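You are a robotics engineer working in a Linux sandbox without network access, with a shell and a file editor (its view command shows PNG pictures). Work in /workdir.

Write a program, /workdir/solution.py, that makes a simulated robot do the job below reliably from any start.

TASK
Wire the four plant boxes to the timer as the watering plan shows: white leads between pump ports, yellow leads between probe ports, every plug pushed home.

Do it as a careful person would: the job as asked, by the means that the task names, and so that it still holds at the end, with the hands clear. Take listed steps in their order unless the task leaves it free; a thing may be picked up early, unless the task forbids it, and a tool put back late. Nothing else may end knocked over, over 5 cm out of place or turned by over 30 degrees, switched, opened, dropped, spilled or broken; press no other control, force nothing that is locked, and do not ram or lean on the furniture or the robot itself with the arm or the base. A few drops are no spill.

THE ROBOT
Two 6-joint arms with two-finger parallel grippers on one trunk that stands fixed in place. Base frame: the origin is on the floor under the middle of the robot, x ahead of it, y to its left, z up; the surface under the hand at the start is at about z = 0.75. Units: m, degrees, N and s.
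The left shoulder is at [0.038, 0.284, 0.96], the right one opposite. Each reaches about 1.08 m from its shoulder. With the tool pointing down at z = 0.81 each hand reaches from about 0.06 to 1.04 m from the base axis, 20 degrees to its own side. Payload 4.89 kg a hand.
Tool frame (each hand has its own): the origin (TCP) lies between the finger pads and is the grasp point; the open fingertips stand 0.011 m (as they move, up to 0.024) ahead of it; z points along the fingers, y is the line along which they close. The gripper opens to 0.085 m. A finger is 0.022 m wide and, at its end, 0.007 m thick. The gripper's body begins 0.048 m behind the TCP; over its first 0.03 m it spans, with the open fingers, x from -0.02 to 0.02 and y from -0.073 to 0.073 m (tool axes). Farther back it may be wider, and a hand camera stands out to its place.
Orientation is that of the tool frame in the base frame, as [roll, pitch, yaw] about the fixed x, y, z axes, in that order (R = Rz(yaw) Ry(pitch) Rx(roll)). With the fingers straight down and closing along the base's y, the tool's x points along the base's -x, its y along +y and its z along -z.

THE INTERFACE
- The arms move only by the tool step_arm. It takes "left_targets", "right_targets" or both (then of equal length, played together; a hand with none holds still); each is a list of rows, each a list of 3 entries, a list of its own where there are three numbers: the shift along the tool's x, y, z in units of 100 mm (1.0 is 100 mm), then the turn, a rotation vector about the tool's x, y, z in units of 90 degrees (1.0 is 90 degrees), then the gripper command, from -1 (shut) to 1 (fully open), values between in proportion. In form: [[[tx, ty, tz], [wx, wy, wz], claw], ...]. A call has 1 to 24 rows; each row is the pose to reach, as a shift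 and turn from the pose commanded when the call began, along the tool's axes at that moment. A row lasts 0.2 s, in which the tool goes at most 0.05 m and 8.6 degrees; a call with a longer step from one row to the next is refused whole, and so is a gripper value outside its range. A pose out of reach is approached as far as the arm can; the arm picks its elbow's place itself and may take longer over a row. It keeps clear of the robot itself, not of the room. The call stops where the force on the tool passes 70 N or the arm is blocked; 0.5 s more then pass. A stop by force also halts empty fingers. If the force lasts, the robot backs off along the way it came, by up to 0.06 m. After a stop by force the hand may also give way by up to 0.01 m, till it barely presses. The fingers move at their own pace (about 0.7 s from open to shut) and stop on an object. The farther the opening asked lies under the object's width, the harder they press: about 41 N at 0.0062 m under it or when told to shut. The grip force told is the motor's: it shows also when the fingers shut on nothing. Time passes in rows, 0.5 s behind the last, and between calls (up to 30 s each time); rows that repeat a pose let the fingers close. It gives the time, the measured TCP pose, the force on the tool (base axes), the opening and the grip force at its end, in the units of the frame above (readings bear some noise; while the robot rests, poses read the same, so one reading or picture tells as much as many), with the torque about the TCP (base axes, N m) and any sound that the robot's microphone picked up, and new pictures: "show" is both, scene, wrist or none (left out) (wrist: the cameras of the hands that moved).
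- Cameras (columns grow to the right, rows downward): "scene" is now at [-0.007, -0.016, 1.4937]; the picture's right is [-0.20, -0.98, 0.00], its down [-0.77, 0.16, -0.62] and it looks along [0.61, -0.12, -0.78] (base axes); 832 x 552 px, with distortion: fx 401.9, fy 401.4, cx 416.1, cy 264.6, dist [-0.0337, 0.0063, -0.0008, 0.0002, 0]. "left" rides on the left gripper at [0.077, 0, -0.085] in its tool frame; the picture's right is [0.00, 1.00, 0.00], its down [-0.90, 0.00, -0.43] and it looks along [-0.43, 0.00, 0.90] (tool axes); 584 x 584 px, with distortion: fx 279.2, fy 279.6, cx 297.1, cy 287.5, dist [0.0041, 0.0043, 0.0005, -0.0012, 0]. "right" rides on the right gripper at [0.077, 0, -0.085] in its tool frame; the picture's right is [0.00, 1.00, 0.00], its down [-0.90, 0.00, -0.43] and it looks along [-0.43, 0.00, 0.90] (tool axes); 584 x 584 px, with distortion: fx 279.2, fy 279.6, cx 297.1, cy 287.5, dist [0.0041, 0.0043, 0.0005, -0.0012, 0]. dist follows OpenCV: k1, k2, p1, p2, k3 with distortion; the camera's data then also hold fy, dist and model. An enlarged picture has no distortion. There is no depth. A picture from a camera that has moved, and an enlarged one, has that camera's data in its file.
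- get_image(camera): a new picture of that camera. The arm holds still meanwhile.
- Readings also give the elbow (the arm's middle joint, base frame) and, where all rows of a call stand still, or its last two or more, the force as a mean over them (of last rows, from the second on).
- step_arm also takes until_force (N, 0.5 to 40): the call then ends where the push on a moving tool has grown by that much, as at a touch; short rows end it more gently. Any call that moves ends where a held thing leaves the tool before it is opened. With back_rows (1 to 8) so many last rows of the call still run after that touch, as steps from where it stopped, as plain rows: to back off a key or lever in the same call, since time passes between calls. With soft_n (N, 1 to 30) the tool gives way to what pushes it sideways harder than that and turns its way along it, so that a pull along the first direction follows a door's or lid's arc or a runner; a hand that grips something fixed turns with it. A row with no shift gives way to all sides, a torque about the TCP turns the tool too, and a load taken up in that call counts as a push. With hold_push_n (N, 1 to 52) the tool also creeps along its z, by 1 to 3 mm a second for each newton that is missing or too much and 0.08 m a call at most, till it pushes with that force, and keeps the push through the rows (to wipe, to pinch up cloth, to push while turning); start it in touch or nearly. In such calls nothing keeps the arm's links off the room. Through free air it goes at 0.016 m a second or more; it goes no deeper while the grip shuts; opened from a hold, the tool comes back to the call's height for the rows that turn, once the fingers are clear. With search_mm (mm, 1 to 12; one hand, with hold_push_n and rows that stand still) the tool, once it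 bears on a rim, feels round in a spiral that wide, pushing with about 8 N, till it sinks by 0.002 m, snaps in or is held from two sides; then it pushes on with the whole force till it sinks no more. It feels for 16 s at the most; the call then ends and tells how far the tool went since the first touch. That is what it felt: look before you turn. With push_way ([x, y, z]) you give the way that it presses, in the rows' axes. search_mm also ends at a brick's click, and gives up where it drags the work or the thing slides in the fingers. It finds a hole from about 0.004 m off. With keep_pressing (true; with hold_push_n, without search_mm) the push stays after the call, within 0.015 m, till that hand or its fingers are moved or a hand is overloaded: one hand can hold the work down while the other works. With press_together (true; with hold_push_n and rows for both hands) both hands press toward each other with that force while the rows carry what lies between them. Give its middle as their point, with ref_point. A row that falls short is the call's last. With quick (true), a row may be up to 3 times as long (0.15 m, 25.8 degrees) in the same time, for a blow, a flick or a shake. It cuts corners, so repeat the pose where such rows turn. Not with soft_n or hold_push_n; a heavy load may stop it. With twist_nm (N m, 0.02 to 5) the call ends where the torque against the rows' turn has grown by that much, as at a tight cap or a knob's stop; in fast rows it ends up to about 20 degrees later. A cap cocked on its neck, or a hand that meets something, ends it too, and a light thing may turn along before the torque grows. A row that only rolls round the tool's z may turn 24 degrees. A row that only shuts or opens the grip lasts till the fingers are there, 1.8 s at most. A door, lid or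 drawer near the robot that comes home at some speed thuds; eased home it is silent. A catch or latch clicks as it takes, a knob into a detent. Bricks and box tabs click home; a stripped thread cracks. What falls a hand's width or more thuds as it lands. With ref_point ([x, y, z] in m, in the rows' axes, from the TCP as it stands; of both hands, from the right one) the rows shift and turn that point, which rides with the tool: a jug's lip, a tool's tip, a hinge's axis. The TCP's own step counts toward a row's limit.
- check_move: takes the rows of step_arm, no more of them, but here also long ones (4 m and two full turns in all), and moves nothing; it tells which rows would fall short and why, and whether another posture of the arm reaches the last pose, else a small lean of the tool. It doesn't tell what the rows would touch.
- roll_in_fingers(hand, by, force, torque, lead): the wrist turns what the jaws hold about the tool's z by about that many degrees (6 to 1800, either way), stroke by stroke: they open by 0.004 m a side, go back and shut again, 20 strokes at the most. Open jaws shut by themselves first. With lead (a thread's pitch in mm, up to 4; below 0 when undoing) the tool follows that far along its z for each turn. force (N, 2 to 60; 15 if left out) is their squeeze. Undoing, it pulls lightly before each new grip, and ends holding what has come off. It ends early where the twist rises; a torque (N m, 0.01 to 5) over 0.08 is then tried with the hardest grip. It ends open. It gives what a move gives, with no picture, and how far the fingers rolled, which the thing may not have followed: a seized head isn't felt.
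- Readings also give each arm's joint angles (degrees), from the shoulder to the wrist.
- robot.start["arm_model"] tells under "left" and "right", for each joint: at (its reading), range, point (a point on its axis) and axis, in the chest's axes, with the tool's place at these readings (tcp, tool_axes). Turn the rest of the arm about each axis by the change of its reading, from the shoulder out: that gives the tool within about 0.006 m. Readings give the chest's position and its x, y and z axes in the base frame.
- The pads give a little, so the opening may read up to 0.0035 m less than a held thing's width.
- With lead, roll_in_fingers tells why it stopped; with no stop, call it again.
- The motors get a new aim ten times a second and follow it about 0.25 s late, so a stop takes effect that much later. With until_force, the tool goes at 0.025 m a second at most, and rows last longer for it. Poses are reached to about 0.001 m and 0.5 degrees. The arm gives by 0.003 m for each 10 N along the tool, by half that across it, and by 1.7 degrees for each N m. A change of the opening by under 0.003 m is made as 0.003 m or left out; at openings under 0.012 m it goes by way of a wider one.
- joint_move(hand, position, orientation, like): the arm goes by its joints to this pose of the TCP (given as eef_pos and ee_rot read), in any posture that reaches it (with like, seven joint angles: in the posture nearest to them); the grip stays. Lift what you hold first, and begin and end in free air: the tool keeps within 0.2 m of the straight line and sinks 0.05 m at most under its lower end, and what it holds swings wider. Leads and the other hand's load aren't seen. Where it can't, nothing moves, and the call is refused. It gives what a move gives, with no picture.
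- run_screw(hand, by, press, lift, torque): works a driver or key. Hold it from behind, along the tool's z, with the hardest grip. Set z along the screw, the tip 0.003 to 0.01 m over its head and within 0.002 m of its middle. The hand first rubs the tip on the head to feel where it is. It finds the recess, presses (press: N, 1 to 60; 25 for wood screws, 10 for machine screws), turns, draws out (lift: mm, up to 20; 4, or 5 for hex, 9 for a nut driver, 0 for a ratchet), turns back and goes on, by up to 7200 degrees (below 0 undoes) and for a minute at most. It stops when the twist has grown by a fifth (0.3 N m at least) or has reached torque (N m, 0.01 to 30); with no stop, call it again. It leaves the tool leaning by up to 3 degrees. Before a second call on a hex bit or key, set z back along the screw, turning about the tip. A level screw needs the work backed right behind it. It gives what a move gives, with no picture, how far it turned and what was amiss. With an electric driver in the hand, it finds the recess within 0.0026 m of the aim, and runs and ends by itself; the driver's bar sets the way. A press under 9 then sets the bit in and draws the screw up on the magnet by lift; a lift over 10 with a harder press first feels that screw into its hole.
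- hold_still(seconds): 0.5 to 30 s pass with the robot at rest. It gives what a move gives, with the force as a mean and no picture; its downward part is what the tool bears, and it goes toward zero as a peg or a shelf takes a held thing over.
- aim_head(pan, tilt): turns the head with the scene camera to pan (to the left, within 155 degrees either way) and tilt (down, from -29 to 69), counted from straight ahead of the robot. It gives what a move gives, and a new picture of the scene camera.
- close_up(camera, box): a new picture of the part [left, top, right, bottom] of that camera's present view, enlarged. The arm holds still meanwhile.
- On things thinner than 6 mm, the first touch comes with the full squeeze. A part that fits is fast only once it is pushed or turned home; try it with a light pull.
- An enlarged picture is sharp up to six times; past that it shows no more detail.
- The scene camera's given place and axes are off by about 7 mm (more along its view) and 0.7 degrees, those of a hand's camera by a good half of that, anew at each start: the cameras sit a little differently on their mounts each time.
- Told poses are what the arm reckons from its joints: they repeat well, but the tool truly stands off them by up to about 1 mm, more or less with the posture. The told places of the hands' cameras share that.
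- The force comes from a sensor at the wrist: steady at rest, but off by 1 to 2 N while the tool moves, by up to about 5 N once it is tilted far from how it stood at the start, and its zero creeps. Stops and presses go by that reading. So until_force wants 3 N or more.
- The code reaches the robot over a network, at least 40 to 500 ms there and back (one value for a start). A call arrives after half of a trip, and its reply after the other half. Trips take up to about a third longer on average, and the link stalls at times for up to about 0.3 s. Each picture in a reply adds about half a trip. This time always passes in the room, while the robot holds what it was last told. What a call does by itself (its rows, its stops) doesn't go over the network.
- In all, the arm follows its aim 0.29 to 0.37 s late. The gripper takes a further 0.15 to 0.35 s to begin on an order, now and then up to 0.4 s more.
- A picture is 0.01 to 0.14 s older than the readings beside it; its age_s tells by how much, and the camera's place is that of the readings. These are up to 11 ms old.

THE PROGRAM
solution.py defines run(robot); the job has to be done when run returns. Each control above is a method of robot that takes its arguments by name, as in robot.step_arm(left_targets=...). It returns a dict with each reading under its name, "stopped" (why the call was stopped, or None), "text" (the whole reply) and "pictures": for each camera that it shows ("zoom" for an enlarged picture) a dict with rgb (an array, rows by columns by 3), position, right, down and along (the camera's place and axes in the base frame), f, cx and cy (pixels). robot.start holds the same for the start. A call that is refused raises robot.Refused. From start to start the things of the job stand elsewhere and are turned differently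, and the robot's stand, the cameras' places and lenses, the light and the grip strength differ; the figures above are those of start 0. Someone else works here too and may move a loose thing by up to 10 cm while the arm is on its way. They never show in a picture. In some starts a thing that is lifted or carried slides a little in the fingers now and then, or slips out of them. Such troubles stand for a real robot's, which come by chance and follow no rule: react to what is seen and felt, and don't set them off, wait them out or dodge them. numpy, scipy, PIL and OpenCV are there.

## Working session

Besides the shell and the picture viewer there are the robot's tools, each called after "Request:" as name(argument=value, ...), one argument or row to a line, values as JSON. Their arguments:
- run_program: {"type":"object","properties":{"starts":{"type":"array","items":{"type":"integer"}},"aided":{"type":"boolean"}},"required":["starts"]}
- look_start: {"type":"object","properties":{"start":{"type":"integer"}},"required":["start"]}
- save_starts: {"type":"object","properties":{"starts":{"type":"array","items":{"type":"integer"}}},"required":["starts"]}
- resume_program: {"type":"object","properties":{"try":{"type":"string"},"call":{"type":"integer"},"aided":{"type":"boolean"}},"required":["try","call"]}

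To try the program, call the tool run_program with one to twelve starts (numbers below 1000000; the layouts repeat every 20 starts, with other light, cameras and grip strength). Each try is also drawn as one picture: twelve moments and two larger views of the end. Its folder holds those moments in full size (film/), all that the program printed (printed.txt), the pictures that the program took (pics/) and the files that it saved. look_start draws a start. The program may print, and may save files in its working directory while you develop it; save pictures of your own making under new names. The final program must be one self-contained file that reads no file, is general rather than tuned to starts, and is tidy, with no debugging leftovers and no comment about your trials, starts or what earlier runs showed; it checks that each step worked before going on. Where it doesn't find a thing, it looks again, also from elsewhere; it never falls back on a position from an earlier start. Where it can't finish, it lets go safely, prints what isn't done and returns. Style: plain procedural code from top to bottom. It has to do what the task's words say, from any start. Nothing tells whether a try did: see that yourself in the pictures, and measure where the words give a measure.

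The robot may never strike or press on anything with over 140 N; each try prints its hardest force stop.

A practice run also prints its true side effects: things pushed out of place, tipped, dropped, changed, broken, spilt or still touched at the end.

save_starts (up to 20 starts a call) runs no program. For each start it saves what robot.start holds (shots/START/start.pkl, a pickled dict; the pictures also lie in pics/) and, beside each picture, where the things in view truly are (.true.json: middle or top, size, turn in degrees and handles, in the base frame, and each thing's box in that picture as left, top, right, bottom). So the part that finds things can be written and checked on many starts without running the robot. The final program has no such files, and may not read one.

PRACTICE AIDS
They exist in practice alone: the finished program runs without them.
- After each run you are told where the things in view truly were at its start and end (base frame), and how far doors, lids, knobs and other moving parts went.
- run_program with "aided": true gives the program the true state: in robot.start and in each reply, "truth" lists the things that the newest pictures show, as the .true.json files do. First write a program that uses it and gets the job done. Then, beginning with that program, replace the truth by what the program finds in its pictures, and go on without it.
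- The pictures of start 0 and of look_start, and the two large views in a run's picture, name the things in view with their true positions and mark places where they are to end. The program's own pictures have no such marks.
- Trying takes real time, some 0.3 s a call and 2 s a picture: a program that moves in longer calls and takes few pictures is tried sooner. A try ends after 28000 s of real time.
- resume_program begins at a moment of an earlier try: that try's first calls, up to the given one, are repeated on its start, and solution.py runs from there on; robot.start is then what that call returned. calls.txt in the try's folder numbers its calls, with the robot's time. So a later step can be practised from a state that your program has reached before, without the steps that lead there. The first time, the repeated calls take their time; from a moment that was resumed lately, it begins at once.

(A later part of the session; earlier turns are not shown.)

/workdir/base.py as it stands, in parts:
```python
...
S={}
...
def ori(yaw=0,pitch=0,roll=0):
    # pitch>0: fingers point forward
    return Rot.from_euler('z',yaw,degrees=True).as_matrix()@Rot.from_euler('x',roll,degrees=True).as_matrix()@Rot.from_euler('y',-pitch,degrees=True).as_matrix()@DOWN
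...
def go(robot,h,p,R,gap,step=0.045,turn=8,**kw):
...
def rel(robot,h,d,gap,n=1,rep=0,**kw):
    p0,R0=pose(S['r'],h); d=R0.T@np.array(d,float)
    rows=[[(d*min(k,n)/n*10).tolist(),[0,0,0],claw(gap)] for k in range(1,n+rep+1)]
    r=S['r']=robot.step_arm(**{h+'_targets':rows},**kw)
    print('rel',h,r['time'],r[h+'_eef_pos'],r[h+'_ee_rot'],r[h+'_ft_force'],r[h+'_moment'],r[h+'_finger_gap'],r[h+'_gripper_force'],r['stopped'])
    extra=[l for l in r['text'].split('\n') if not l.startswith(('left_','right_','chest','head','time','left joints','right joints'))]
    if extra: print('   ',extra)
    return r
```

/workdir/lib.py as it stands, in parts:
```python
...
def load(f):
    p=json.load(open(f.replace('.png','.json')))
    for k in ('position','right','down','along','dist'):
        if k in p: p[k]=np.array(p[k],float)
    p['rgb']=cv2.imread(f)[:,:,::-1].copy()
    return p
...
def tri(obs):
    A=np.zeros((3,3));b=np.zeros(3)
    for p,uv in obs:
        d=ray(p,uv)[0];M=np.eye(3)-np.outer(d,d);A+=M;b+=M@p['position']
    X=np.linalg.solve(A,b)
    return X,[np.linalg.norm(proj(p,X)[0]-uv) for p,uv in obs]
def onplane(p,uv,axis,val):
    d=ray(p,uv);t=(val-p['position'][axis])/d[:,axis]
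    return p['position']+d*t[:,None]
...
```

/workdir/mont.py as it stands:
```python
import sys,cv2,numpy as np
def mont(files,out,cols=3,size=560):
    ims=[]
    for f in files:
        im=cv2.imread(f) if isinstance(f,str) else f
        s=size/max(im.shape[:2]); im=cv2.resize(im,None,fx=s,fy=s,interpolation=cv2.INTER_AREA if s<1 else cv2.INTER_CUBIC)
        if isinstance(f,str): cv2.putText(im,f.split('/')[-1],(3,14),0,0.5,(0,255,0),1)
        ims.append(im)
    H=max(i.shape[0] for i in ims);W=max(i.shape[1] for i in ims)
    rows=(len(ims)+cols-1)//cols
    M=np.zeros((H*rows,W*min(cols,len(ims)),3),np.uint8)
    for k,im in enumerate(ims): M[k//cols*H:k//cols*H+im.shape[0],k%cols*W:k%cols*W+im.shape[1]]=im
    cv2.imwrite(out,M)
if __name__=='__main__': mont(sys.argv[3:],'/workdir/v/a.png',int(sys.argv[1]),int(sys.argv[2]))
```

View /workdir/v/a.png

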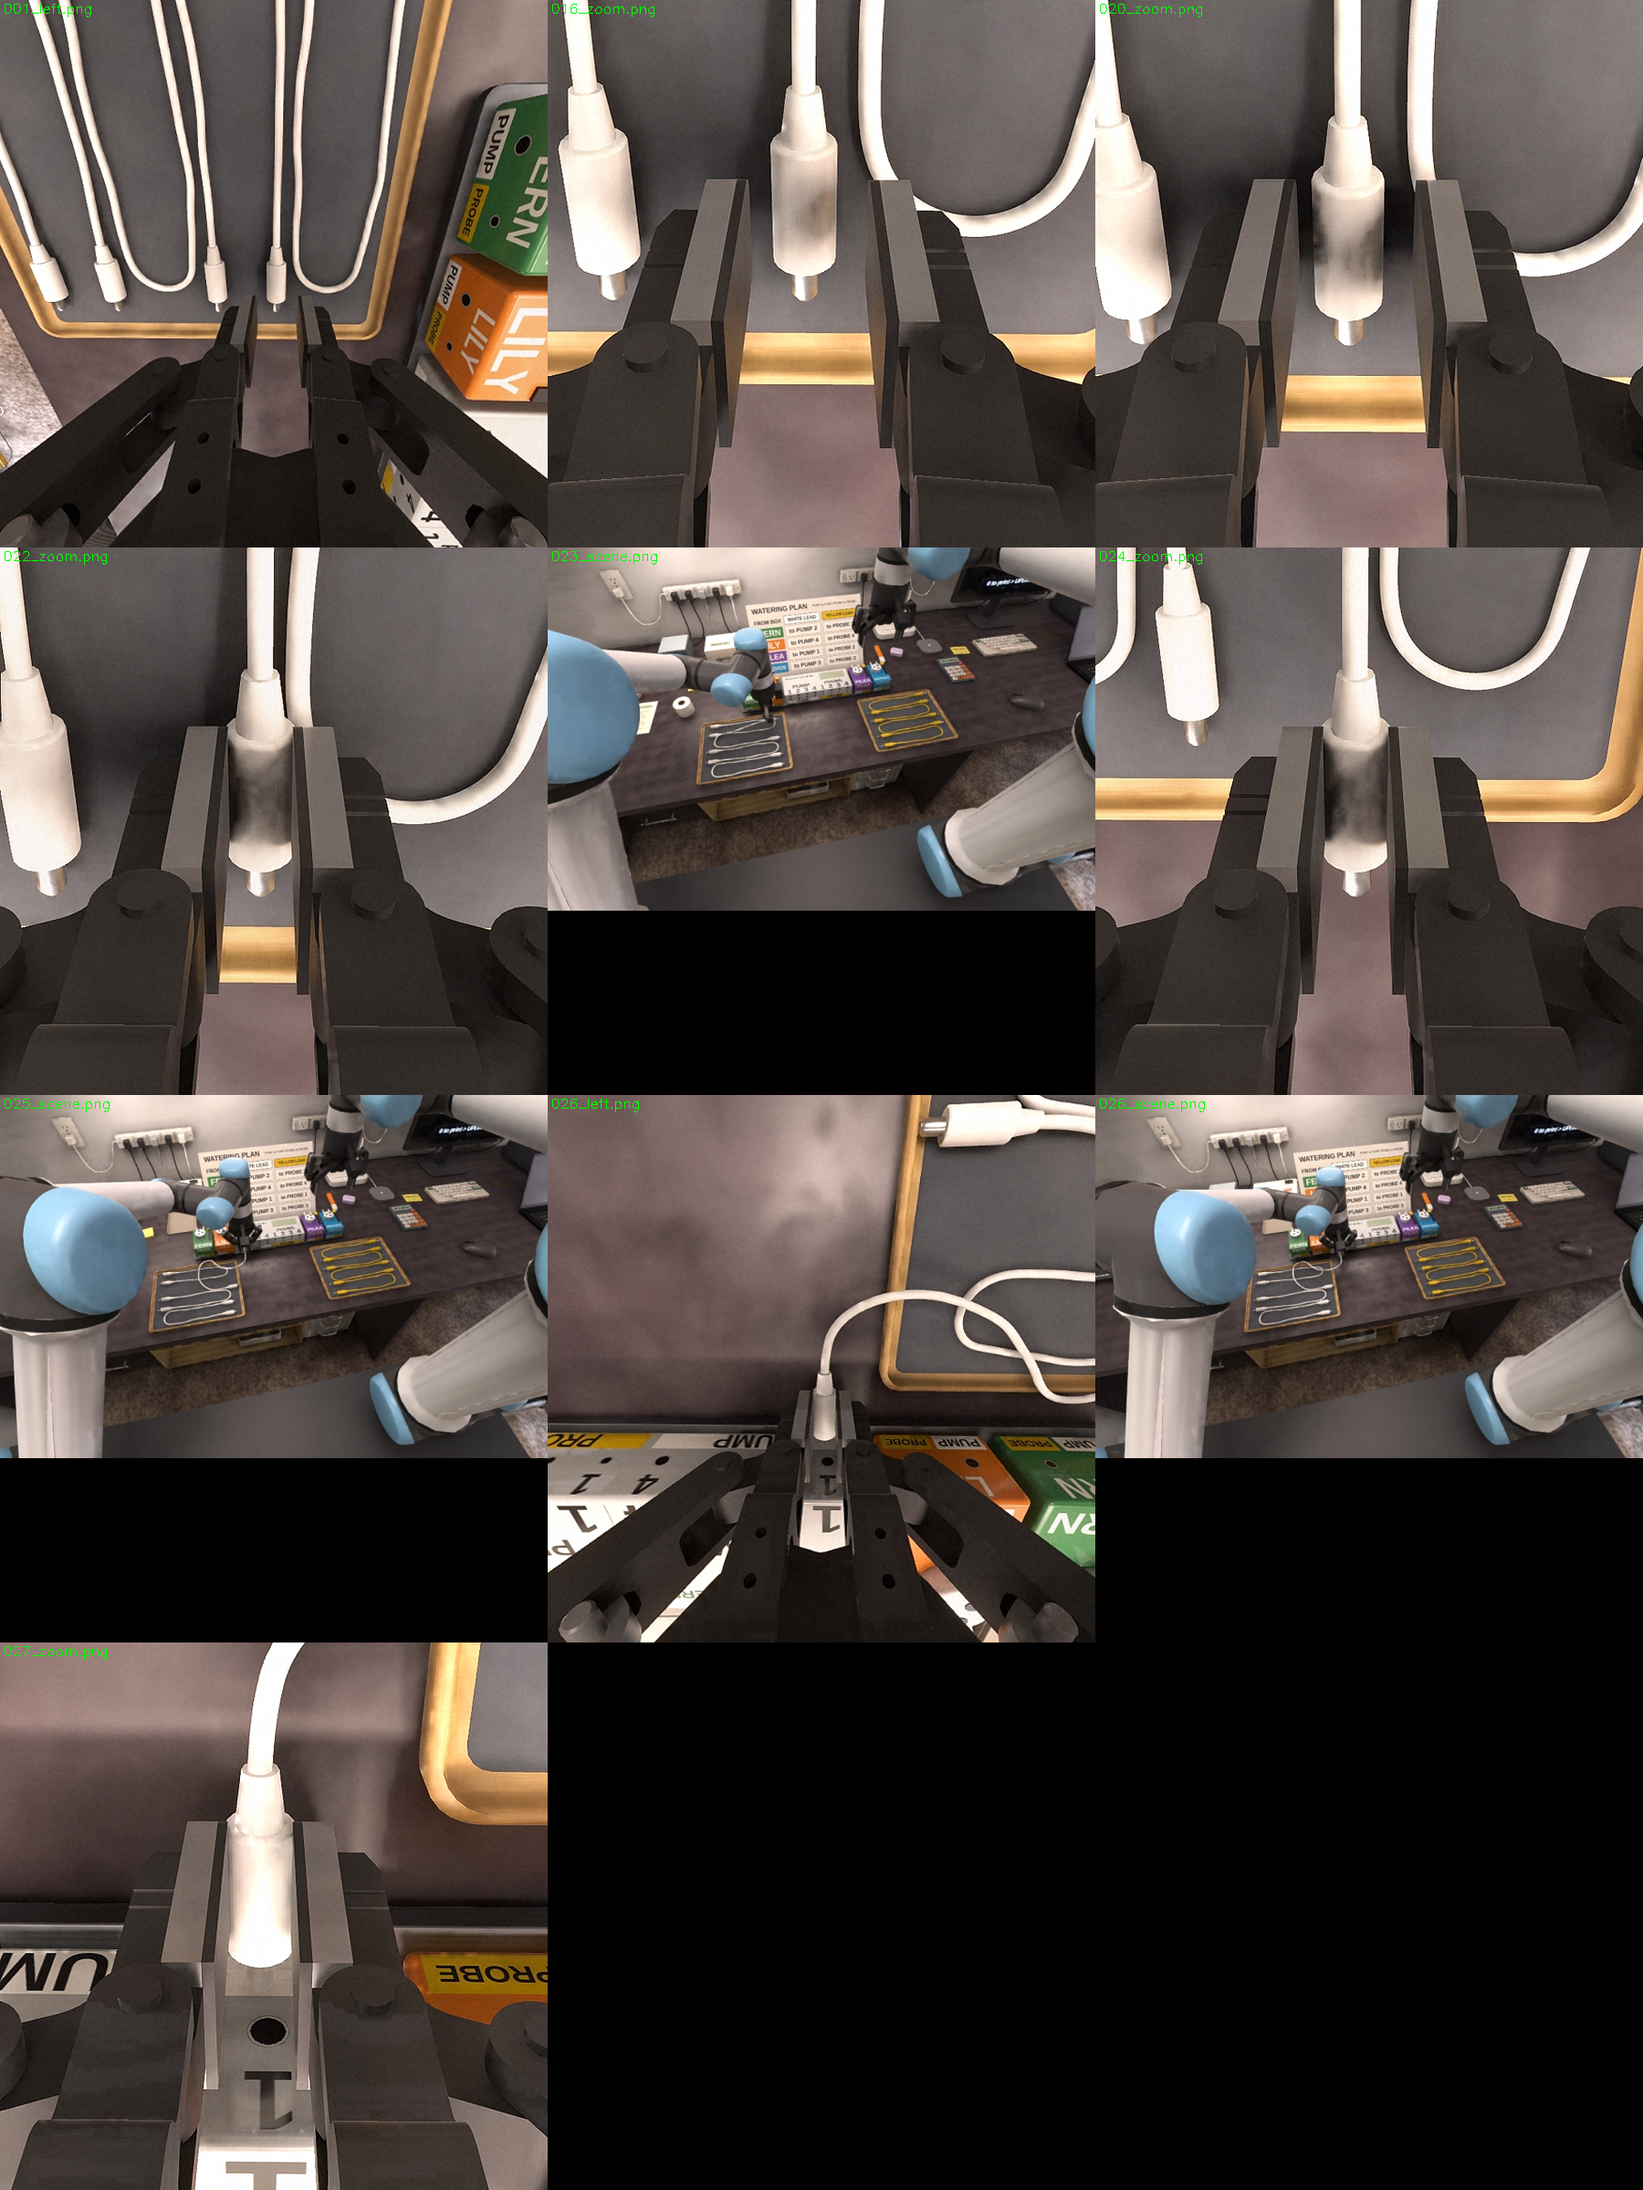

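```bash
cd /workdir; cat base.py > solution.py; cat >> solution.py <<'E'
def run(robot):
    S['r']=robot.start
    t=time.time(); h='left'
    def T(): 
        r=robot.close_up(camera='left',box=[230,300,360,430]); print('    T',r['truth'][8])
    rel(robot,h,(0.02,0,0),0.0,n=10,until_force=5); T()
    rel(robot,h,(0,0,0),0.0,n=2)
    rel(robot,h,(0,0,0),0.0,n=3,hold_push_n=25,search_mm=5,push_way=[-1,0,0]); T()
    rel(robot,h,(0,0,0),0.0,n=2)
    rel(robot,h,(0.01,0,0),0.0,n=10,until_force=40); T()
    rel(robot,h,(0,0,0),0.0,n=2)
    for k in range(12): rel(robot,h,(-0.001,0,0),0.0,n=1,rep=2)
    T()
    print(time.time()-t)
    print(' '*3000)
E
```

```text
(no output)
```

Request:
resume_program(
  try="003_start0",
  call=24,
  aided=true,
)

```text
start 0: the program ran to its end; ended at 60 s after 22 calls; force stops 0; side effects: wt pump lead b is still touched; picture: runs/004_start0/film.png
truly, at the start (base frame, m): white pump lead middle [0.444, 0.157, 0.758]; white pump plug middle [0.425, 0.041, 0.761], turned 180.0 degrees; white pump plug middle [0.463, 0.041, 0.761], turned 180.0 degrees; white pump lead middle [0.496, 0.122, 0.758]; white pump plug middle [0.477, 0.239, 0.761], turned 0.0 degrees; white pump plug middle [0.515, 0.239, 0.761], turned 0.0 degrees; white pump lead middle [0.548, 0.157, 0.758]; white pump plug middle [0.529, 0.041, 0.761], turned 180.0 degrees; white pump plug middle [0.567, 0.041, 0.761], turned 180.0 degrees; white pump lead middle [0.6, 0.122, 0.758]; white pump plug middle [0.581, 0.238, 0.761], turned 0.0 degrees; white pump plug middle [0.619, 0.238, 0.761], turned 0.0 degrees; yellow probe lead middle [0.444, -0.438, 0.758]; yellow probe plug middle [0.425, -0.319, 0.761], turned 0.0 degrees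; yellow probe plug middle [0.463, -0.319, 0.761], turned 0.0 degrees; yellow probe lead middle [0.496, -0.403, 0.758]
truly, at the end (base frame, m): white pump lead middle [0.444, 0.157, 0.758]; white pump plug middle [0.425, 0.041, 0.761], turned -180.0 degrees; white pump plug middle [0.463, 0.041, 0.761], turned 180.0 degrees; white pump lead middle [0.496, 0.122, 0.758]; white pump plug middle [0.477, 0.239, 0.761], turned 0.0 degrees; white pump plug middle [0.515, 0.239, 0.761], turned 0.0 degrees; white pump lead middle [0.593, 0.072, 0.767]; white pump plug middle [0.52, 0.022, 0.761], turned -178.0 degrees; white pump plug middle [0.657, -0.035, 0.786], turned -90.0 degrees; white pump lead middle [0.598, 0.123, 0.758]; white pump plug middle [0.581, 0.239, 0.761], turned 0.0 degrees; white pump plug middle [0.619, 0.238, 0.761], turned 0.0 degrees; yellow probe lead middle [0.444, -0.438, 0.758]; yellow probe plug middle [0.425, -0.319, 0.761], turned 0.0 degrees; yellow probe plug middle [0.463, -0.319, 0.761], turned 0.0 degrees; yellow probe lead middle [0.496, -0.403, 0.758]
```

```bash
cd /workdir; D=$(ls -d runs/* | tail -1); cut -c1-500 $D/printed.txt | grep -v '^ *$'; python3 mont.py 4 400 $(ls $D/pics/*zoom.png | tail -n 4)
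```

```text
rel left 29.2 [0.6439, -0.0382, 0.8046] [179.8, 0.0, -179.8] [-0.6, 0.6, -0.4] [-0.08, 0.0, -0.01] 0.0119 40.5 stopped in row 7 (left hand): the force on the tool changed by as much as was asked; the commanded pose now lies on the row's line, as far along as the tool got
    ["stopped in row 7 (left hand): the force on the tool changed by as much as was asked; the commanded pose now lies on the row's line, as far along as the tool got"]
    T {'name': 'white pump plug', 'centre': [0.647, -0.037, 0.783], 'size': [0.012, 0.012, 0.046], 'yaw': -90.0, 'tilt': 90, 'foot_top_z': [0.777, 0.789]}
rel left 30.7 [0.6439, -0.0382, 0.8046] [179.8, 0.0, -179.8] [-0.2, 0.5, 0.0] [-0.06, 0.03, -0.01] 0.0119 40.6 None
rel left 36.6 [0.655, -0.0366, 0.8085] [180.0, -3.8, -179.9] [-1.8, 0.3, 0.2] [-0.1, 0.02, -0.04] 0.0119 40.9 stopped in row 3 (left hand): it sank and bears again, or is held from two sides; the commanded pose is now the measured one
    ['the left tool went since the first touch: [0.0107, 0.0015, 0.0036]', 'heard: snap', 'stopped in row 3 (left hand): it sank and bears again, or is held from two sides; the commanded pose is now the measured one']
    T {'name': 'white pump plug', 'centre': [0.657, -0.035, 0.787], 'size': [0.012, 0.012, 0.046], 'yaw': -90.0, 'tilt': 88, 'foot_top_z': [0.78, 0.793]}
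rel left 38.2 [0.655, -0.0366, 0.8085] [180.0, -3.7, -179.9] [-0.4, 0.2, 0.0] [-0.07, -0.02, -0.03] 0.0119 40.3 None
rel left 40.9 [0.6555, -0.0368, 0.8087] [179.6, -5.0, -179.9] [-29.4, 5.0, 7.4] [0.01, 0.4, 0.04] 0.0119 41.5 None
    T {'name': 'white pump plug', 'centre': [0.657, -0.035, 0.787], 'size': [0.012, 0.012, 0.046], 'yaw': -90.0, 'tilt': 87, 'foot_top_z': [0.78, 0.794]}
rel left 42.4 [0.6555, -0.0368, 0.8087] [179.6, -5.0, -179.9] [-29.2, 5.1, 7.3] [0.0, 0.41, 0.05] 0.0119 40.5 None
rel left 43.8 [0.6555, -0.0368, 0.8087] [179.7, -5.0, -179.9] [-26.7, 4.4, 6.9] [0.0, 0.41, 0.05] 0.0119 40.8 None
rel left 45.2 [0.6555, -0.0368, 0.8086] [179.7, -4.8, -179.9] [-23.9, 3.2, 6.4] [0.0, 0.35, 0.03] 0.0119 40.8 None
rel left 46.6 [0.6554, -0.0367, 0.8086] [179.8, -4.7, 180.0] [-21.0, 2.4, 5.7] [-0.04, 0.29, 0.0] 0.0119 40.7 None
rel left 48.0 [0.6554, -0.0368, 0.8085] [179.7, -4.5, -179.9] [-17.8, 3.7, 5.5] [-0.03, 0.25, 0.03] 0.0119 40.7 None
rel left 49.4 [0.6554, -0.0368, 0.8085] [179.8, -4.4, -179.9] [-15.0, 2.7, 4.6] [-0.01, 0.21, 0.02] 0.0119 40.3 None
rel left 50.8 [0.6553, -0.0367, 0.8084] [179.8, -4.3, -179.9] [-12.2, 2.2, 4.2] [-0.06, 0.17, 0.01] 0.0119 41.2 None
rel left 52.2 [0.6553, -0.0367, 0.8084] [179.9, -4.1, -179.9] [-9.9, 1.2, 3.5] [-0.06, 0.09, -0.01] 0.0119 40.4 None
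rel left 53.6 [0.6552, -0.0367, 0.8083] [-180.0, -4.0, 180.0] [-7.2, 0.4, 2.8] [-0.09, 0.05, -0.02] 0.0119 40.2 None
rel left 55.0 [0.6552, -0.0367, 0.8083] [179.9, -3.8, -179.9] [-4.3, 1.9, 2.3] [-0.07, 0.0, 0.01] 0.0119 41.0 None
rel left 56.4 [0.6551, -0.0367, 0.8082] [179.9, -3.6, -179.9] [-0.8, 0.7, 2.3] [-0.09, -0.02, -0.01] 0.0119 40.9 None
rel left 57.8 [0.655, -0.0366, 0.8082] [-180.0, -3.5, -179.9] [2.6, -0.5, 1.7] [-0.11, -0.12, -0.04] 0.0119 40.9 None
rel left 59.2 [0.655, -0.0366, 0.8082] [-180.0, -3.4, -179.9] [2.8, -0.4, 1.8] [-0.12, -0.1, -0.04] 0.0119 40.3 None
    T {'name': 'white pump plug', 'centre': [0.657, -0.035, 0.786], 'size': [0.012, 0.012, 0.046], 'yaw': -90.0, 'tilt': 89, 'foot_top_z': [0.78, 0.793]}
61.36810302734375
```

View /workdir/v/a.png

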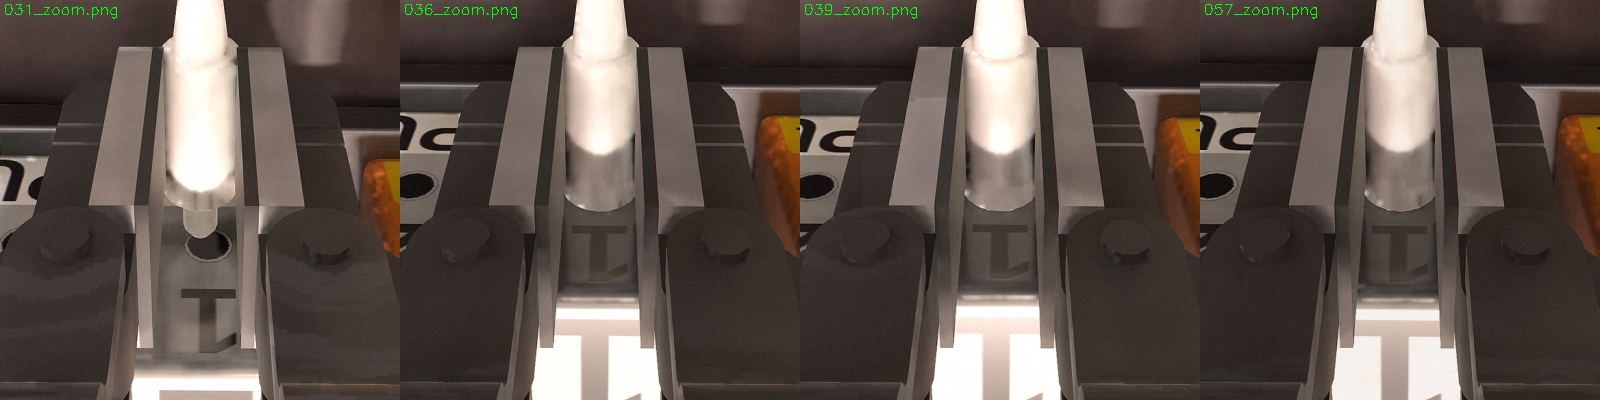

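```bash
cd /workdir; sed -i "s/'chest','head','time'/'chest','head','stopped','time'/; s/r\[h+'_gripper_force'\],r\['stopped'\])/r[h+'_gripper_force'],(r['stopped'] or '')[:70])/" base.py; cat base.py > solution.py; cat >> solution.py <<'E'
def run(robot):
    S['r']=robot.start
    t=time.time(); h='left'
    def T(): 
        r=robot.close_up(camera='left',box=[230,300,360,430]); print('    T',r['truth'][8]['centre'],r['truth'][8]['tilt'])
    for dy,dz,mode in [(0,0,0),(0.001,0,0),(0,0.0015,0),(0,-0.002,0),(0.002,-0.002,1),(-0.002,0.002,1),(0,0,1)]:
        print('=====',dy,dz,mode)
        go(robot,h,[0.638,-0.0366+dy,0.8076+dz],ori(0,0),0.0)
        if mode==0:
            rel(robot,h,(0.02,0,0),0.0,n=8,until_force=5)
            rel(robot,h,(0.02,0,0),0.0,n=8,until_force=12)
            r=rel(robot,h,(0.02,0,0),0.0,n=8,until_force=30)
        else:
            r=rel(robot,h,(0,0,0),0.0,n=3,hold_push_n=25,search_mm=5,push_way=[-1,0,0],ref_point=[-0.026,0,0.0215])
        print([k for k in r if not k.startswith(('left_','right_'))])
        T()
        rel(robot,h,(-0.02,0,0),0.0,n=4)
    print(time.time()-t)
    print(' '*3000)
E
```

```text
(no output)
```

Request:
resume_program(
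  try="003_start0",
  call=24,
  aided=true,
)

```text
start 0: the program ran to its end; ended at 86 s after 36 calls; force stops 0; side effects: wt pump lead b is still touched; picture: runs/005_start0/film.png
truly, at the start (base frame, m): white pump lead middle [0.444, 0.157, 0.758]; white pump plug middle [0.425, 0.041, 0.761], turned 180.0 degrees; white pump plug middle [0.463, 0.041, 0.761], turned 180.0 degrees; white pump lead middle [0.496, 0.122, 0.758]; white pump plug middle [0.477, 0.239, 0.761], turned 0.0 degrees; white pump plug middle [0.515, 0.239, 0.761], turned 0.0 degrees; white pump lead middle [0.548, 0.157, 0.758]; white pump plug middle [0.529, 0.041, 0.761], turned 180.0 degrees; white pump plug middle [0.567, 0.041, 0.761], turned 180.0 degrees; white pump lead middle [0.6, 0.122, 0.758]; white pump plug middle [0.581, 0.238, 0.761], turned 0.0 degrees; white pump plug middle [0.619, 0.238, 0.761], turned 0.0 degrees; yellow probe lead middle [0.444, -0.438, 0.758]; yellow probe plug middle [0.425, -0.319, 0.761], turned 0.0 degrees; yellow probe plug middle [0.463, -0.319, 0.761], turned 0.0 degrees; yellow probe lead middle [0.496, -0.403, 0.758]
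truly, at the end (base frame, m): white pump lead middle [0.444, 0.157, 0.758]; white pump plug middle [0.425, 0.041, 0.761], turned -180.0 degrees; white pump plug middle [0.463, 0.041, 0.761], turned 180.0 degrees; white pump lead middle [0.496, 0.122, 0.758]; white pump plug middle [0.477, 0.239, 0.761], turned 0.0 degrees; white pump plug middle [0.515, 0.239, 0.761], turned 0.0 degrees; white pump lead middle [0.599, 0.063, 0.767]; white pump plug middle [0.497, 0.017, 0.761], turned 142.0 degrees; white pump plug middle [0.637, -0.035, 0.785], turned -91.0 degrees; white pump lead middle [0.598, 0.123, 0.758]; white pump plug middle [0.581, 0.239, 0.761], turned 0.0 degrees; white pump plug middle [0.619, 0.238, 0.761], turned 0.0 degrees; yellow probe lead middle [0.444, -0.438, 0.758]; yellow probe plug middle [0.425, -0.319, 0.761], turned 0.0 degrees; yellow probe plug middle [0.463, -0.319, 0.761], turned 0.0 degrees; yellow probe lead middle [0.496, -0.403, 0.758]
```

```bash
cd /workdir; D=$(ls -d runs/* | tail -1); cut -c1-200 $D/printed.txt | grep -v '^ *$'
```

```text
===== 0 0 0
left 28.1 [0.6377, -0.0367, 0.8073] [-179.7, -0.1, -179.8] [0.6, 0.3, -0.7] 0.0119 None
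rel left 29.7 [0.6448, -0.0366, 0.8078] [-179.7, 0.0, -179.8] [1.2, 0.2, 0.3] [-0.04, 0.03, -0.02] 0.0119 41.2 stopped in row 5 (left hand): the force on the tool changed by as much
rel left 31.5 [0.6504, -0.0366, 0.8079] [-179.7, 0.1, -179.8] [4.0, -0.6, -0.7] [-0.09, -0.08, -0.03] 0.0119 41.1 stopped in row 5 (left hand): the force on the tool changed by as much
rel left 33.7 [0.6541, -0.0366, 0.8078] [-179.9, -0.9, -180.0] [-1.7, 0.3, -0.9] [-0.06, 0.07, -0.03] 0.0119 41.1 stopped in row 8 (left hand): the force on the tool changed by as much
    ['heard: snap']
['stopped', 'text', 'time', "left joints allow a turn about the tool's z of", 'chest position', 'chest axes', 'head pan, tilt', 'heard', 'stopped in row 8 (left hand)', 'truth', 'pictures']
    T [0.657, -0.035, 0.786] 91
rel left 35.6 [0.6344, -0.0367, 0.8073] [-179.7, 0.1, -180.0] [0.2, 0.2, -0.4] [-0.03, 0.03, -0.02] 0.0119 40.6 
    ['heard: pop']
===== 0.001 0 0
left 36.7 [0.6379, -0.0356, 0.8072] [-179.9, 0.2, -179.9] [0.1, 0.9, -0.1] 0.0119 None
rel left 38.5 [0.6473, -0.0367, 0.8074] [179.9, 0.3, -180.0] [2.1, -1.0, -0.8] [-0.06, -0.07, -0.05] 0.0119 40.5 stopped in row 6 (left hand): the force on the tool changed by as much
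rel left 40.1 [0.6509, -0.0365, 0.8076] [179.9, -0.2, 179.9] [3.9, -0.7, -0.5] [-0.05, -0.01, -0.04] 0.0119 40.6 stopped in row 5 (left hand): the force on the tool changed by as much
rel left 42.4 [0.6541, -0.0365, 0.8078] [-179.9, -1.0, 179.6] [-0.7, -3.5, -1.6] [-0.15, 0.06, -0.07] 0.0119 41.0 stopped in row 8 (left hand): the force on the tool changed by as much
    ['heard: snap']
['stopped', 'text', 'time', "left joints allow a turn about the tool's z of", 'chest position', 'chest axes', 'head pan, tilt', 'heard', 'stopped in row 8 (left hand)', 'truth', 'pictures']
    T [0.657, -0.035, 0.786] 91
rel left 44.2 [0.6347, -0.0356, 0.8077] [179.8, 0.1, -179.9] [0.5, 0.5, -0.1] [-0.05, 0.06, -0.03] 0.0119 40.9 
    ['heard: pop']
===== 0 0.0015 0
left 45.2 [0.638, -0.0365, 0.8089] [-179.7, 0.0, -179.9] [0.1, 0.7, 0.0] 0.0119 None
rel left 47.0 [0.6457, -0.0366, 0.8092] [-179.7, 0.2, -179.9] [0.8, 0.4, 1.2] [-0.05, -0.07, -0.03] 0.0116 41.0 stopped in row 5 (left hand): the force on the tool changed by as much
rel left 48.7 [0.6508, -0.0366, 0.8093] [-179.7, 0.0, -179.9] [4.5, -0.9, -0.1] [-0.1, -0.1, -0.06] 0.0116 40.7 stopped in row 5 (left hand): the force on the tool changed by as much
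rel left 51.0 [0.6551, -0.0367, 0.8087] [180.0, -1.0, 180.0] [-1.4, 0.6, -0.6] [-0.11, 0.09, 0.0] 0.0116 41.0 stopped in row 8 (left hand): the force on the tool changed by as much
    ['heard: snap']
['stopped', 'text', 'time', "left joints allow a turn about the tool's z of", 'chest position', 'chest axes', 'head pan, tilt', 'heard', 'stopped in row 8 (left hand)', 'truth', 'pictures']
    T [0.657, -0.035, 0.786] 91
rel left 52.9 [0.635, -0.037, 0.8094] [-179.8, 0.0, -180.0] [0.8, 0.4, -0.1] [-0.05, 0.12, -0.02] 0.0116 41.0 
    ['heard: pop']
===== 0 -0.002 0
left 53.9 [0.6377, -0.0365, 0.8049] [-179.8, 0.0, -180.0] [0.2, 0.4, 0.3] 0.0116 None
rel left 55.6 [0.6454, -0.0359, 0.8041] [-179.9, -0.3, -180.0] [-0.3, 0.4, -0.7] [-0.06, 0.0, -0.02] 0.0116 41.2 stopped in row 5 (left hand): the force on the tool changed by as much
rel left 57.0 [0.6455, -0.0362, 0.8047] [-179.9, -0.5, 180.0] [-0.6, 0.9, -0.7] [-0.12, 0.07, -0.02] 0.0116 41.6 stopped in row 4 (left hand): the force on the tool changed by as much
rel left 59.1 [0.6459, -0.0364, 0.8043] [180.0, -0.9, 180.0] [-1.5, 0.7, -0.1] [-0.07, 0.08, 0.0] 0.0116 40.5 stopped in row 6 (left hand): the force on the tool changed by as much
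['stopped', 'text', 'time', "left joints allow a turn about the tool's z of", 'chest position', 'chest axes', 'head pan, tilt', 'stopped in row 6 (left hand)', 'truth', 'pictures']
    T [0.647, -0.035, 0.781] 92
rel left 61.0 [0.6265, -0.0364, 0.8045] [-179.9, 0.0, -180.0] [0.9, 0.3, -0.5] [-0.04, 0.12, -0.02] 0.0116 40.9 
===== 0.002 -0.002 1
left 61.9 [0.6376, -0.0347, 0.8056] [-179.9, 0.0, -180.0] [0.2, 0.1, -0.2] 0.0116 None
rel left 68.2 [0.6556, -0.0364, 0.809] [179.7, -2.2, 179.8] [-1.5, -0.9, -0.6] [-0.05, 0.03, 0.03] 0.0116 40.9 stopped in row 3 (left hand): it sank and bears again, or is held from
    ['the left tool went since the first touch: [0.0101, -0.0021, 0.0037]', 'heard: snap']
['stopped', 'text', 'time', "left joints allow a turn about the tool's z of", 'the left tool went since the first touch', 'chest position', 'chest axes', 'head pan, tilt', 'heard', 'stopped in row 3 (
    T [0.657, -0.035, 0.786] 90
rel left 70.3 [0.6359, -0.0368, 0.8085] [179.6, -2.1, 179.8] [0.6, 0.4, -0.4] [-0.05, 0.09, 0.0] 0.0116 40.9 
    ['heard: pop']
===== -0.002 0.002 1
left 71.5 [0.6386, -0.0384, 0.8093] [-179.9, 0.2, -179.9] [0.2, 0.5, -0.5] 0.0116 None
rel left 76.5 [0.6555, -0.0366, 0.809] [179.7, -1.8, 180.0] [-1.3, 0.0, -0.2] [-0.1, 0.09, 0.01] 0.0116 41.3 stopped in row 3 (left hand): it sank and bears again, or is held from
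    ['the left tool went since the first touch: [0.0077, 0.0003, 0.0007]', 'heard: snap']
['stopped', 'text', 'time', "left joints allow a turn about the tool's z of", 'the left tool went since the first touch', 'chest position', 'chest axes', 'head pan, tilt', 'heard', 'stopped in row 3 (
    T [0.657, -0.035, 0.786] 91
rel left 78.3 [0.6361, -0.0364, 0.8087] [179.7, -1.6, 180.0] [0.6, 0.4, -0.5] [-0.06, 0.07, -0.01] 0.0116 40.8 
    ['heard: pop']
===== 0 0 1
left 79.3 [0.6381, -0.0369, 0.8073] [180.0, -0.1, 180.0] [0.1, 0.1, -0.2] 0.0116 None
rel left 84.4 [0.6557, -0.0363, 0.8088] [179.9, -2.1, 179.8] [-1.8, -0.6, -0.1] [-0.08, 0.04, 0.0] 0.0116 40.8 stopped in row 3 (left hand): it sank and bears again, or is held from
    ['the left tool went since the first touch: [0.0076, 0.0001, 0.0009]', 'heard: snap']
['stopped', 'text', 'time', "left joints allow a turn about the tool's z of", 'the left tool went since the first touch', 'chest position', 'chest axes', 'head pan, tilt', 'heard', 'stopped in row 3 (
    T [0.657, -0.035, 0.786] 91
rel left 86.2 [0.6361, -0.0364, 0.8083] [179.9, -2.0, 179.8] [0.3, 0.6, -0.5] [-0.07, 0.03, -0.01] 0.0116 40.7 
    ['heard: pop']
155.41804265975952
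```

```bash
cd /workdir; python3 -c "
from lib import *
D='runs/002_start0/pics/'
a=load(D+'003_left.png');b=load(D+'005_left.png');s=584/760
print('timer top edge',onplane(b,np.array([(370,435),(370,346),(606,440),(68,435)])*s,0,0.669))
print('box top edge',onplane(a,np.array([(312,428),(442,428),(375,352)])*s,0,0.669))
print('box back',onplane(a,np.array([(325,483),(430,483)])*s,2,0.811))
z1=load(D+'001_zoom.png');k=832/600
z4=load(D+'004_zoom.png');q=584/600
# label corners
for A,B in [((219,160),(331,454)),((211,107),(331,527)),((361,141),(139,454)),((354,88),(139,527)),((210,97),(331,541))]:
    print(tri([(z1,np.array(A)*k),(z4,np.array(B)*q)]))
for i in range(20):
    d=pickle.load(open(f'shots/{i}/start.pkl','rb'))
    p=d['pictures'];print(i,d['arm_model']['left']['point'][0],p['scene']['position'],p['scene']['f'],p['left']['f'],p['left']['cx'],p['left']['cy'],p['left']['rgb'].shape,p['left']['position']-d['left_eef_pos'],p['left']['along'],p['left']['dist'],p['left']['model'])
"; python3 mont.py 5 340 shots/{1,2,3,4,5,6,7,8,9,10,11,12,13,14,15}/pics/000_right.png
```

```text
timer top edge [[ 0.669  -0.1278  0.8053]
 [ 0.669  -0.1285  0.7616]
 [ 0.669  -0.0216  0.8076]
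 [ 0.669  -0.2635  0.8049]]
box top edge [[ 0.669  -0.0056  0.8072]
 [ 0.669   0.0564  0.8072]
 [ 0.669   0.0235  0.7613]]
box back [[ 0.7388 -0.0086  0.811 ]
 [ 0.7388  0.0574  0.811 ]]
(array([0.8134, 0.0517, 0.7929]), [np.float64(3.272289536321595), np.float64(3.047782726139475)])
(array([0.8325, 0.051 , 0.8258]), [np.float64(2.260536885312325), np.float64(2.101651406136802)])
(array([ 0.8104, -0.051 ,  0.7946]), [np.float64(2.914446711819974), np.float64(2.743113199170527)])
(array([ 0.8318, -0.0512,  0.8264]), [np.float64(2.0023092960169504), np.float64(1.862625569462007)])
(array([0.8358, 0.0507, 0.8321]), [np.float64(1.723853553496722), np.float64(1.605224608026027)])
0 [0.06, 0.42, 0.0] [-0.007  -0.016   1.4937] 401.9 279.2 297.1 287.5 (584, 584, 3) [-0.0774  0.0002  0.0839] [ 0.4321 -0.0008 -0.9018] [ 0.0041  0.0043  0.0005 -0.0012  0.    ] radial
1 [0.06, 0.42, 0.0] [0.0003 0.002  1.5021] 454.4 279.2 297.1 287.5 (584, 584, 3) [-0.0774 -0.0004  0.0841] [ 0.4311 -0.0008 -0.9023] [ 0.0041  0.0043  0.0005 -0.0012  0.    ] radial
2 [0.06, 0.42, 0.0] [-0.0089 -0.0174  1.4918] 352.5 279.2 297.1 287.5 (584, 584, 3) [-0.0774  0.      0.0841] [ 0.4305 -0.0007 -0.9026] [ 0.0041  0.0043  0.0005 -0.0012  0.    ] radial
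3 [0.06, 0.42, 0.0] [-0.0038 -0.0119  1.4969] 392.8 279.2 297.1 287.5 (584, 584, 3) [-0.0774 -0.0004  0.0838] [ 0.4306  0.0016 -0.9025] [ 0.0041  0.0043  0.0005 -0.0012  0.    ] radial
4 [0.06, 0.42, 0.0] [-0.0018 -0.0026  1.4987] 419.0 279.2 297.1 287.5 (584, 584, 3) [-0.0773 -0.0003  0.084 ] [ 0.4305  0.0003 -0.9026] [ 0.0041  0.0043  0.0005 -0.0012  0.    ] radial
5 [0.06, 0.42, 0.0] [-0.009   0.0149  1.4909] 347.0 279.2 297.1 287.5 (584, 584, 3) [-0.0774 -0.0003  0.0842] [ 0.4309  0.0003 -0.9024] [ 0.0041  0.0043  0.0005 -0.0012  0.    ] radial
6 [0.06, 0.42, 0.0] [-0.004   0.0024  1.4955] 463.2 279.2 297.1 287.5 (584, 584, 3) [-0.0773 -0.0002  0.0838] [ 0.4302  0.0001 -0.9027] [ 0.0041  0.0043  0.0005 -0.0012  0.    ] radial
7 [0.06, 0.42, 0.0] [0.0005 0.0019 1.5023] 385.2 279.2 297.1 287.5 (584, 584, 3) [-0.0777 -0.0001  0.0843] [ 0.4311  0.0002 -0.9023] [ 0.0041  0.0043  0.0005 -0.0012  0.    ] radial
8 [0.06, 0.42, 0.0] [-0.008  -0.0155  1.4922] 440.8 279.2 297.1 287.5 (584, 584, 3) [-0.0775 -0.0004  0.084 ] [ 0.4304  0.0006 -0.9027] [ 0.0041  0.0043  0.0005 -0.0012  0.    ] radial
9 [0.06, 0.42, 0.0] [-0.0006 -0.0091  1.5012] 365.6 279.2 297.1 287.5 (584, 584, 3) [-0.0777 -0.0005  0.084 ] [ 0.4317  0.0007 -0.902 ] [ 0.0041  0.0043  0.0005 -0.0012  0.    ] radial
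10 [0.06, 0.42, 0.0] [-0.004  -0.0026  1.4956] 447.1 279.2 297.1 287.5 (584, 584, 3) [-0.0775  0.      0.0841] [ 0.431  -0.0019 -0.9023] [ 0.0041  0.0043  0.0005 -0.0012  0.    ] radial
11 [0.06, 0.42, 0.0] [-0.0022  0.0112  1.4993] 473.5 279.2 297.1 287.5 (584, 584, 3) [-0.0772 -0.0007  0.0839] [ 0.4291  0.0023 -0.9033] [ 0.0041  0.0043  0.0005 -0.0012  0.    ] radial
12 [0.06, 0.42, 0.0] [ 0.0011 -0.0051  1.5035] 456.6 279.2 297.1 287.5 (584, 584, 3) [-0.0774 -0.0001  0.084 ] [ 0.4313 -0.0013 -0.9022] [ 0.0041  0.0043  0.0005 -0.0012  0.    ] radial
13 [0.06, 0.42, 0.0] [-0.0002 -0.0033  1.5011] 453.6 279.2 297.1 287.5 (584, 584, 3) [-0.0776 -0.0002  0.0839] [ 0.4299 -0.0004 -0.9028] [ 0.0041  0.0043  0.0005 -0.0012  0.    ] radial
14 [0.06, 0.42, 0.0] [-0.0019 -0.0088  1.4992] 431.1 279.2 297.1 287.5 (584, 584, 3) [-0.0774 -0.0001  0.0842] [ 0.4307 -0.0011 -0.9025] [ 0.0041  0.0043  0.0005 -0.0012  0.    ] radial
15 [0.06, 0.42, 0.0] [-0.0052  0.0093  1.4946] 358.1 279.2 297.1 287.5 (584, 584, 3) [-0.0777 -0.0003  0.084 ] [ 0.43    0.0018 -0.9028] [ 0.0041  0.0043  0.0005 -0.0012  0.    ] radial
16 [0.06, 0.42, 0.0] [-0.005  -0.0104  1.4951] 393.0 279.2 297.1 287.5 (584, 584, 3) [-0.0775 -0.0001  0.084 ] [ 0.4297 -0.0005 -0.9029] [ 0.0041  0.0043  0.0005 -0.0012  0.    ] radial
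17 [0.06, 0.42, 0.0] [-0.0044 -0.0062  1.4954] 371.7 279.2 297.1 287.5 (584, 584, 3) [-0.078  -0.0001  0.0837] [ 0.4329 -0.0002 -0.9014] [ 0.0041  0.0043  0.0005 -0.0012  0.    ] radial
18 [0.06, 0.42, 0.0] [-0.0023 -0.0028  1.498 ] 396.6 279.2 297.1 287.5 (584, 584, 3) [-0.0774 -0.0002  0.084 ] [ 0.431  -0.0004 -0.9023] [ 0.0041  0.0043  0.0005 -0.0012  0.    ] radial
19 [0.06, 0.42, 0.0] [-0.0015  0.0018  1.4993] 382.5 279.2 297.1 287.5 (584, 584, 3) [-0.0776 -0.0001  0.0839] [ 0.4304 -0.0003 -0.9026] [ 0.0041  0.0043  0.0005 -0.0012  0.    ] radial
```

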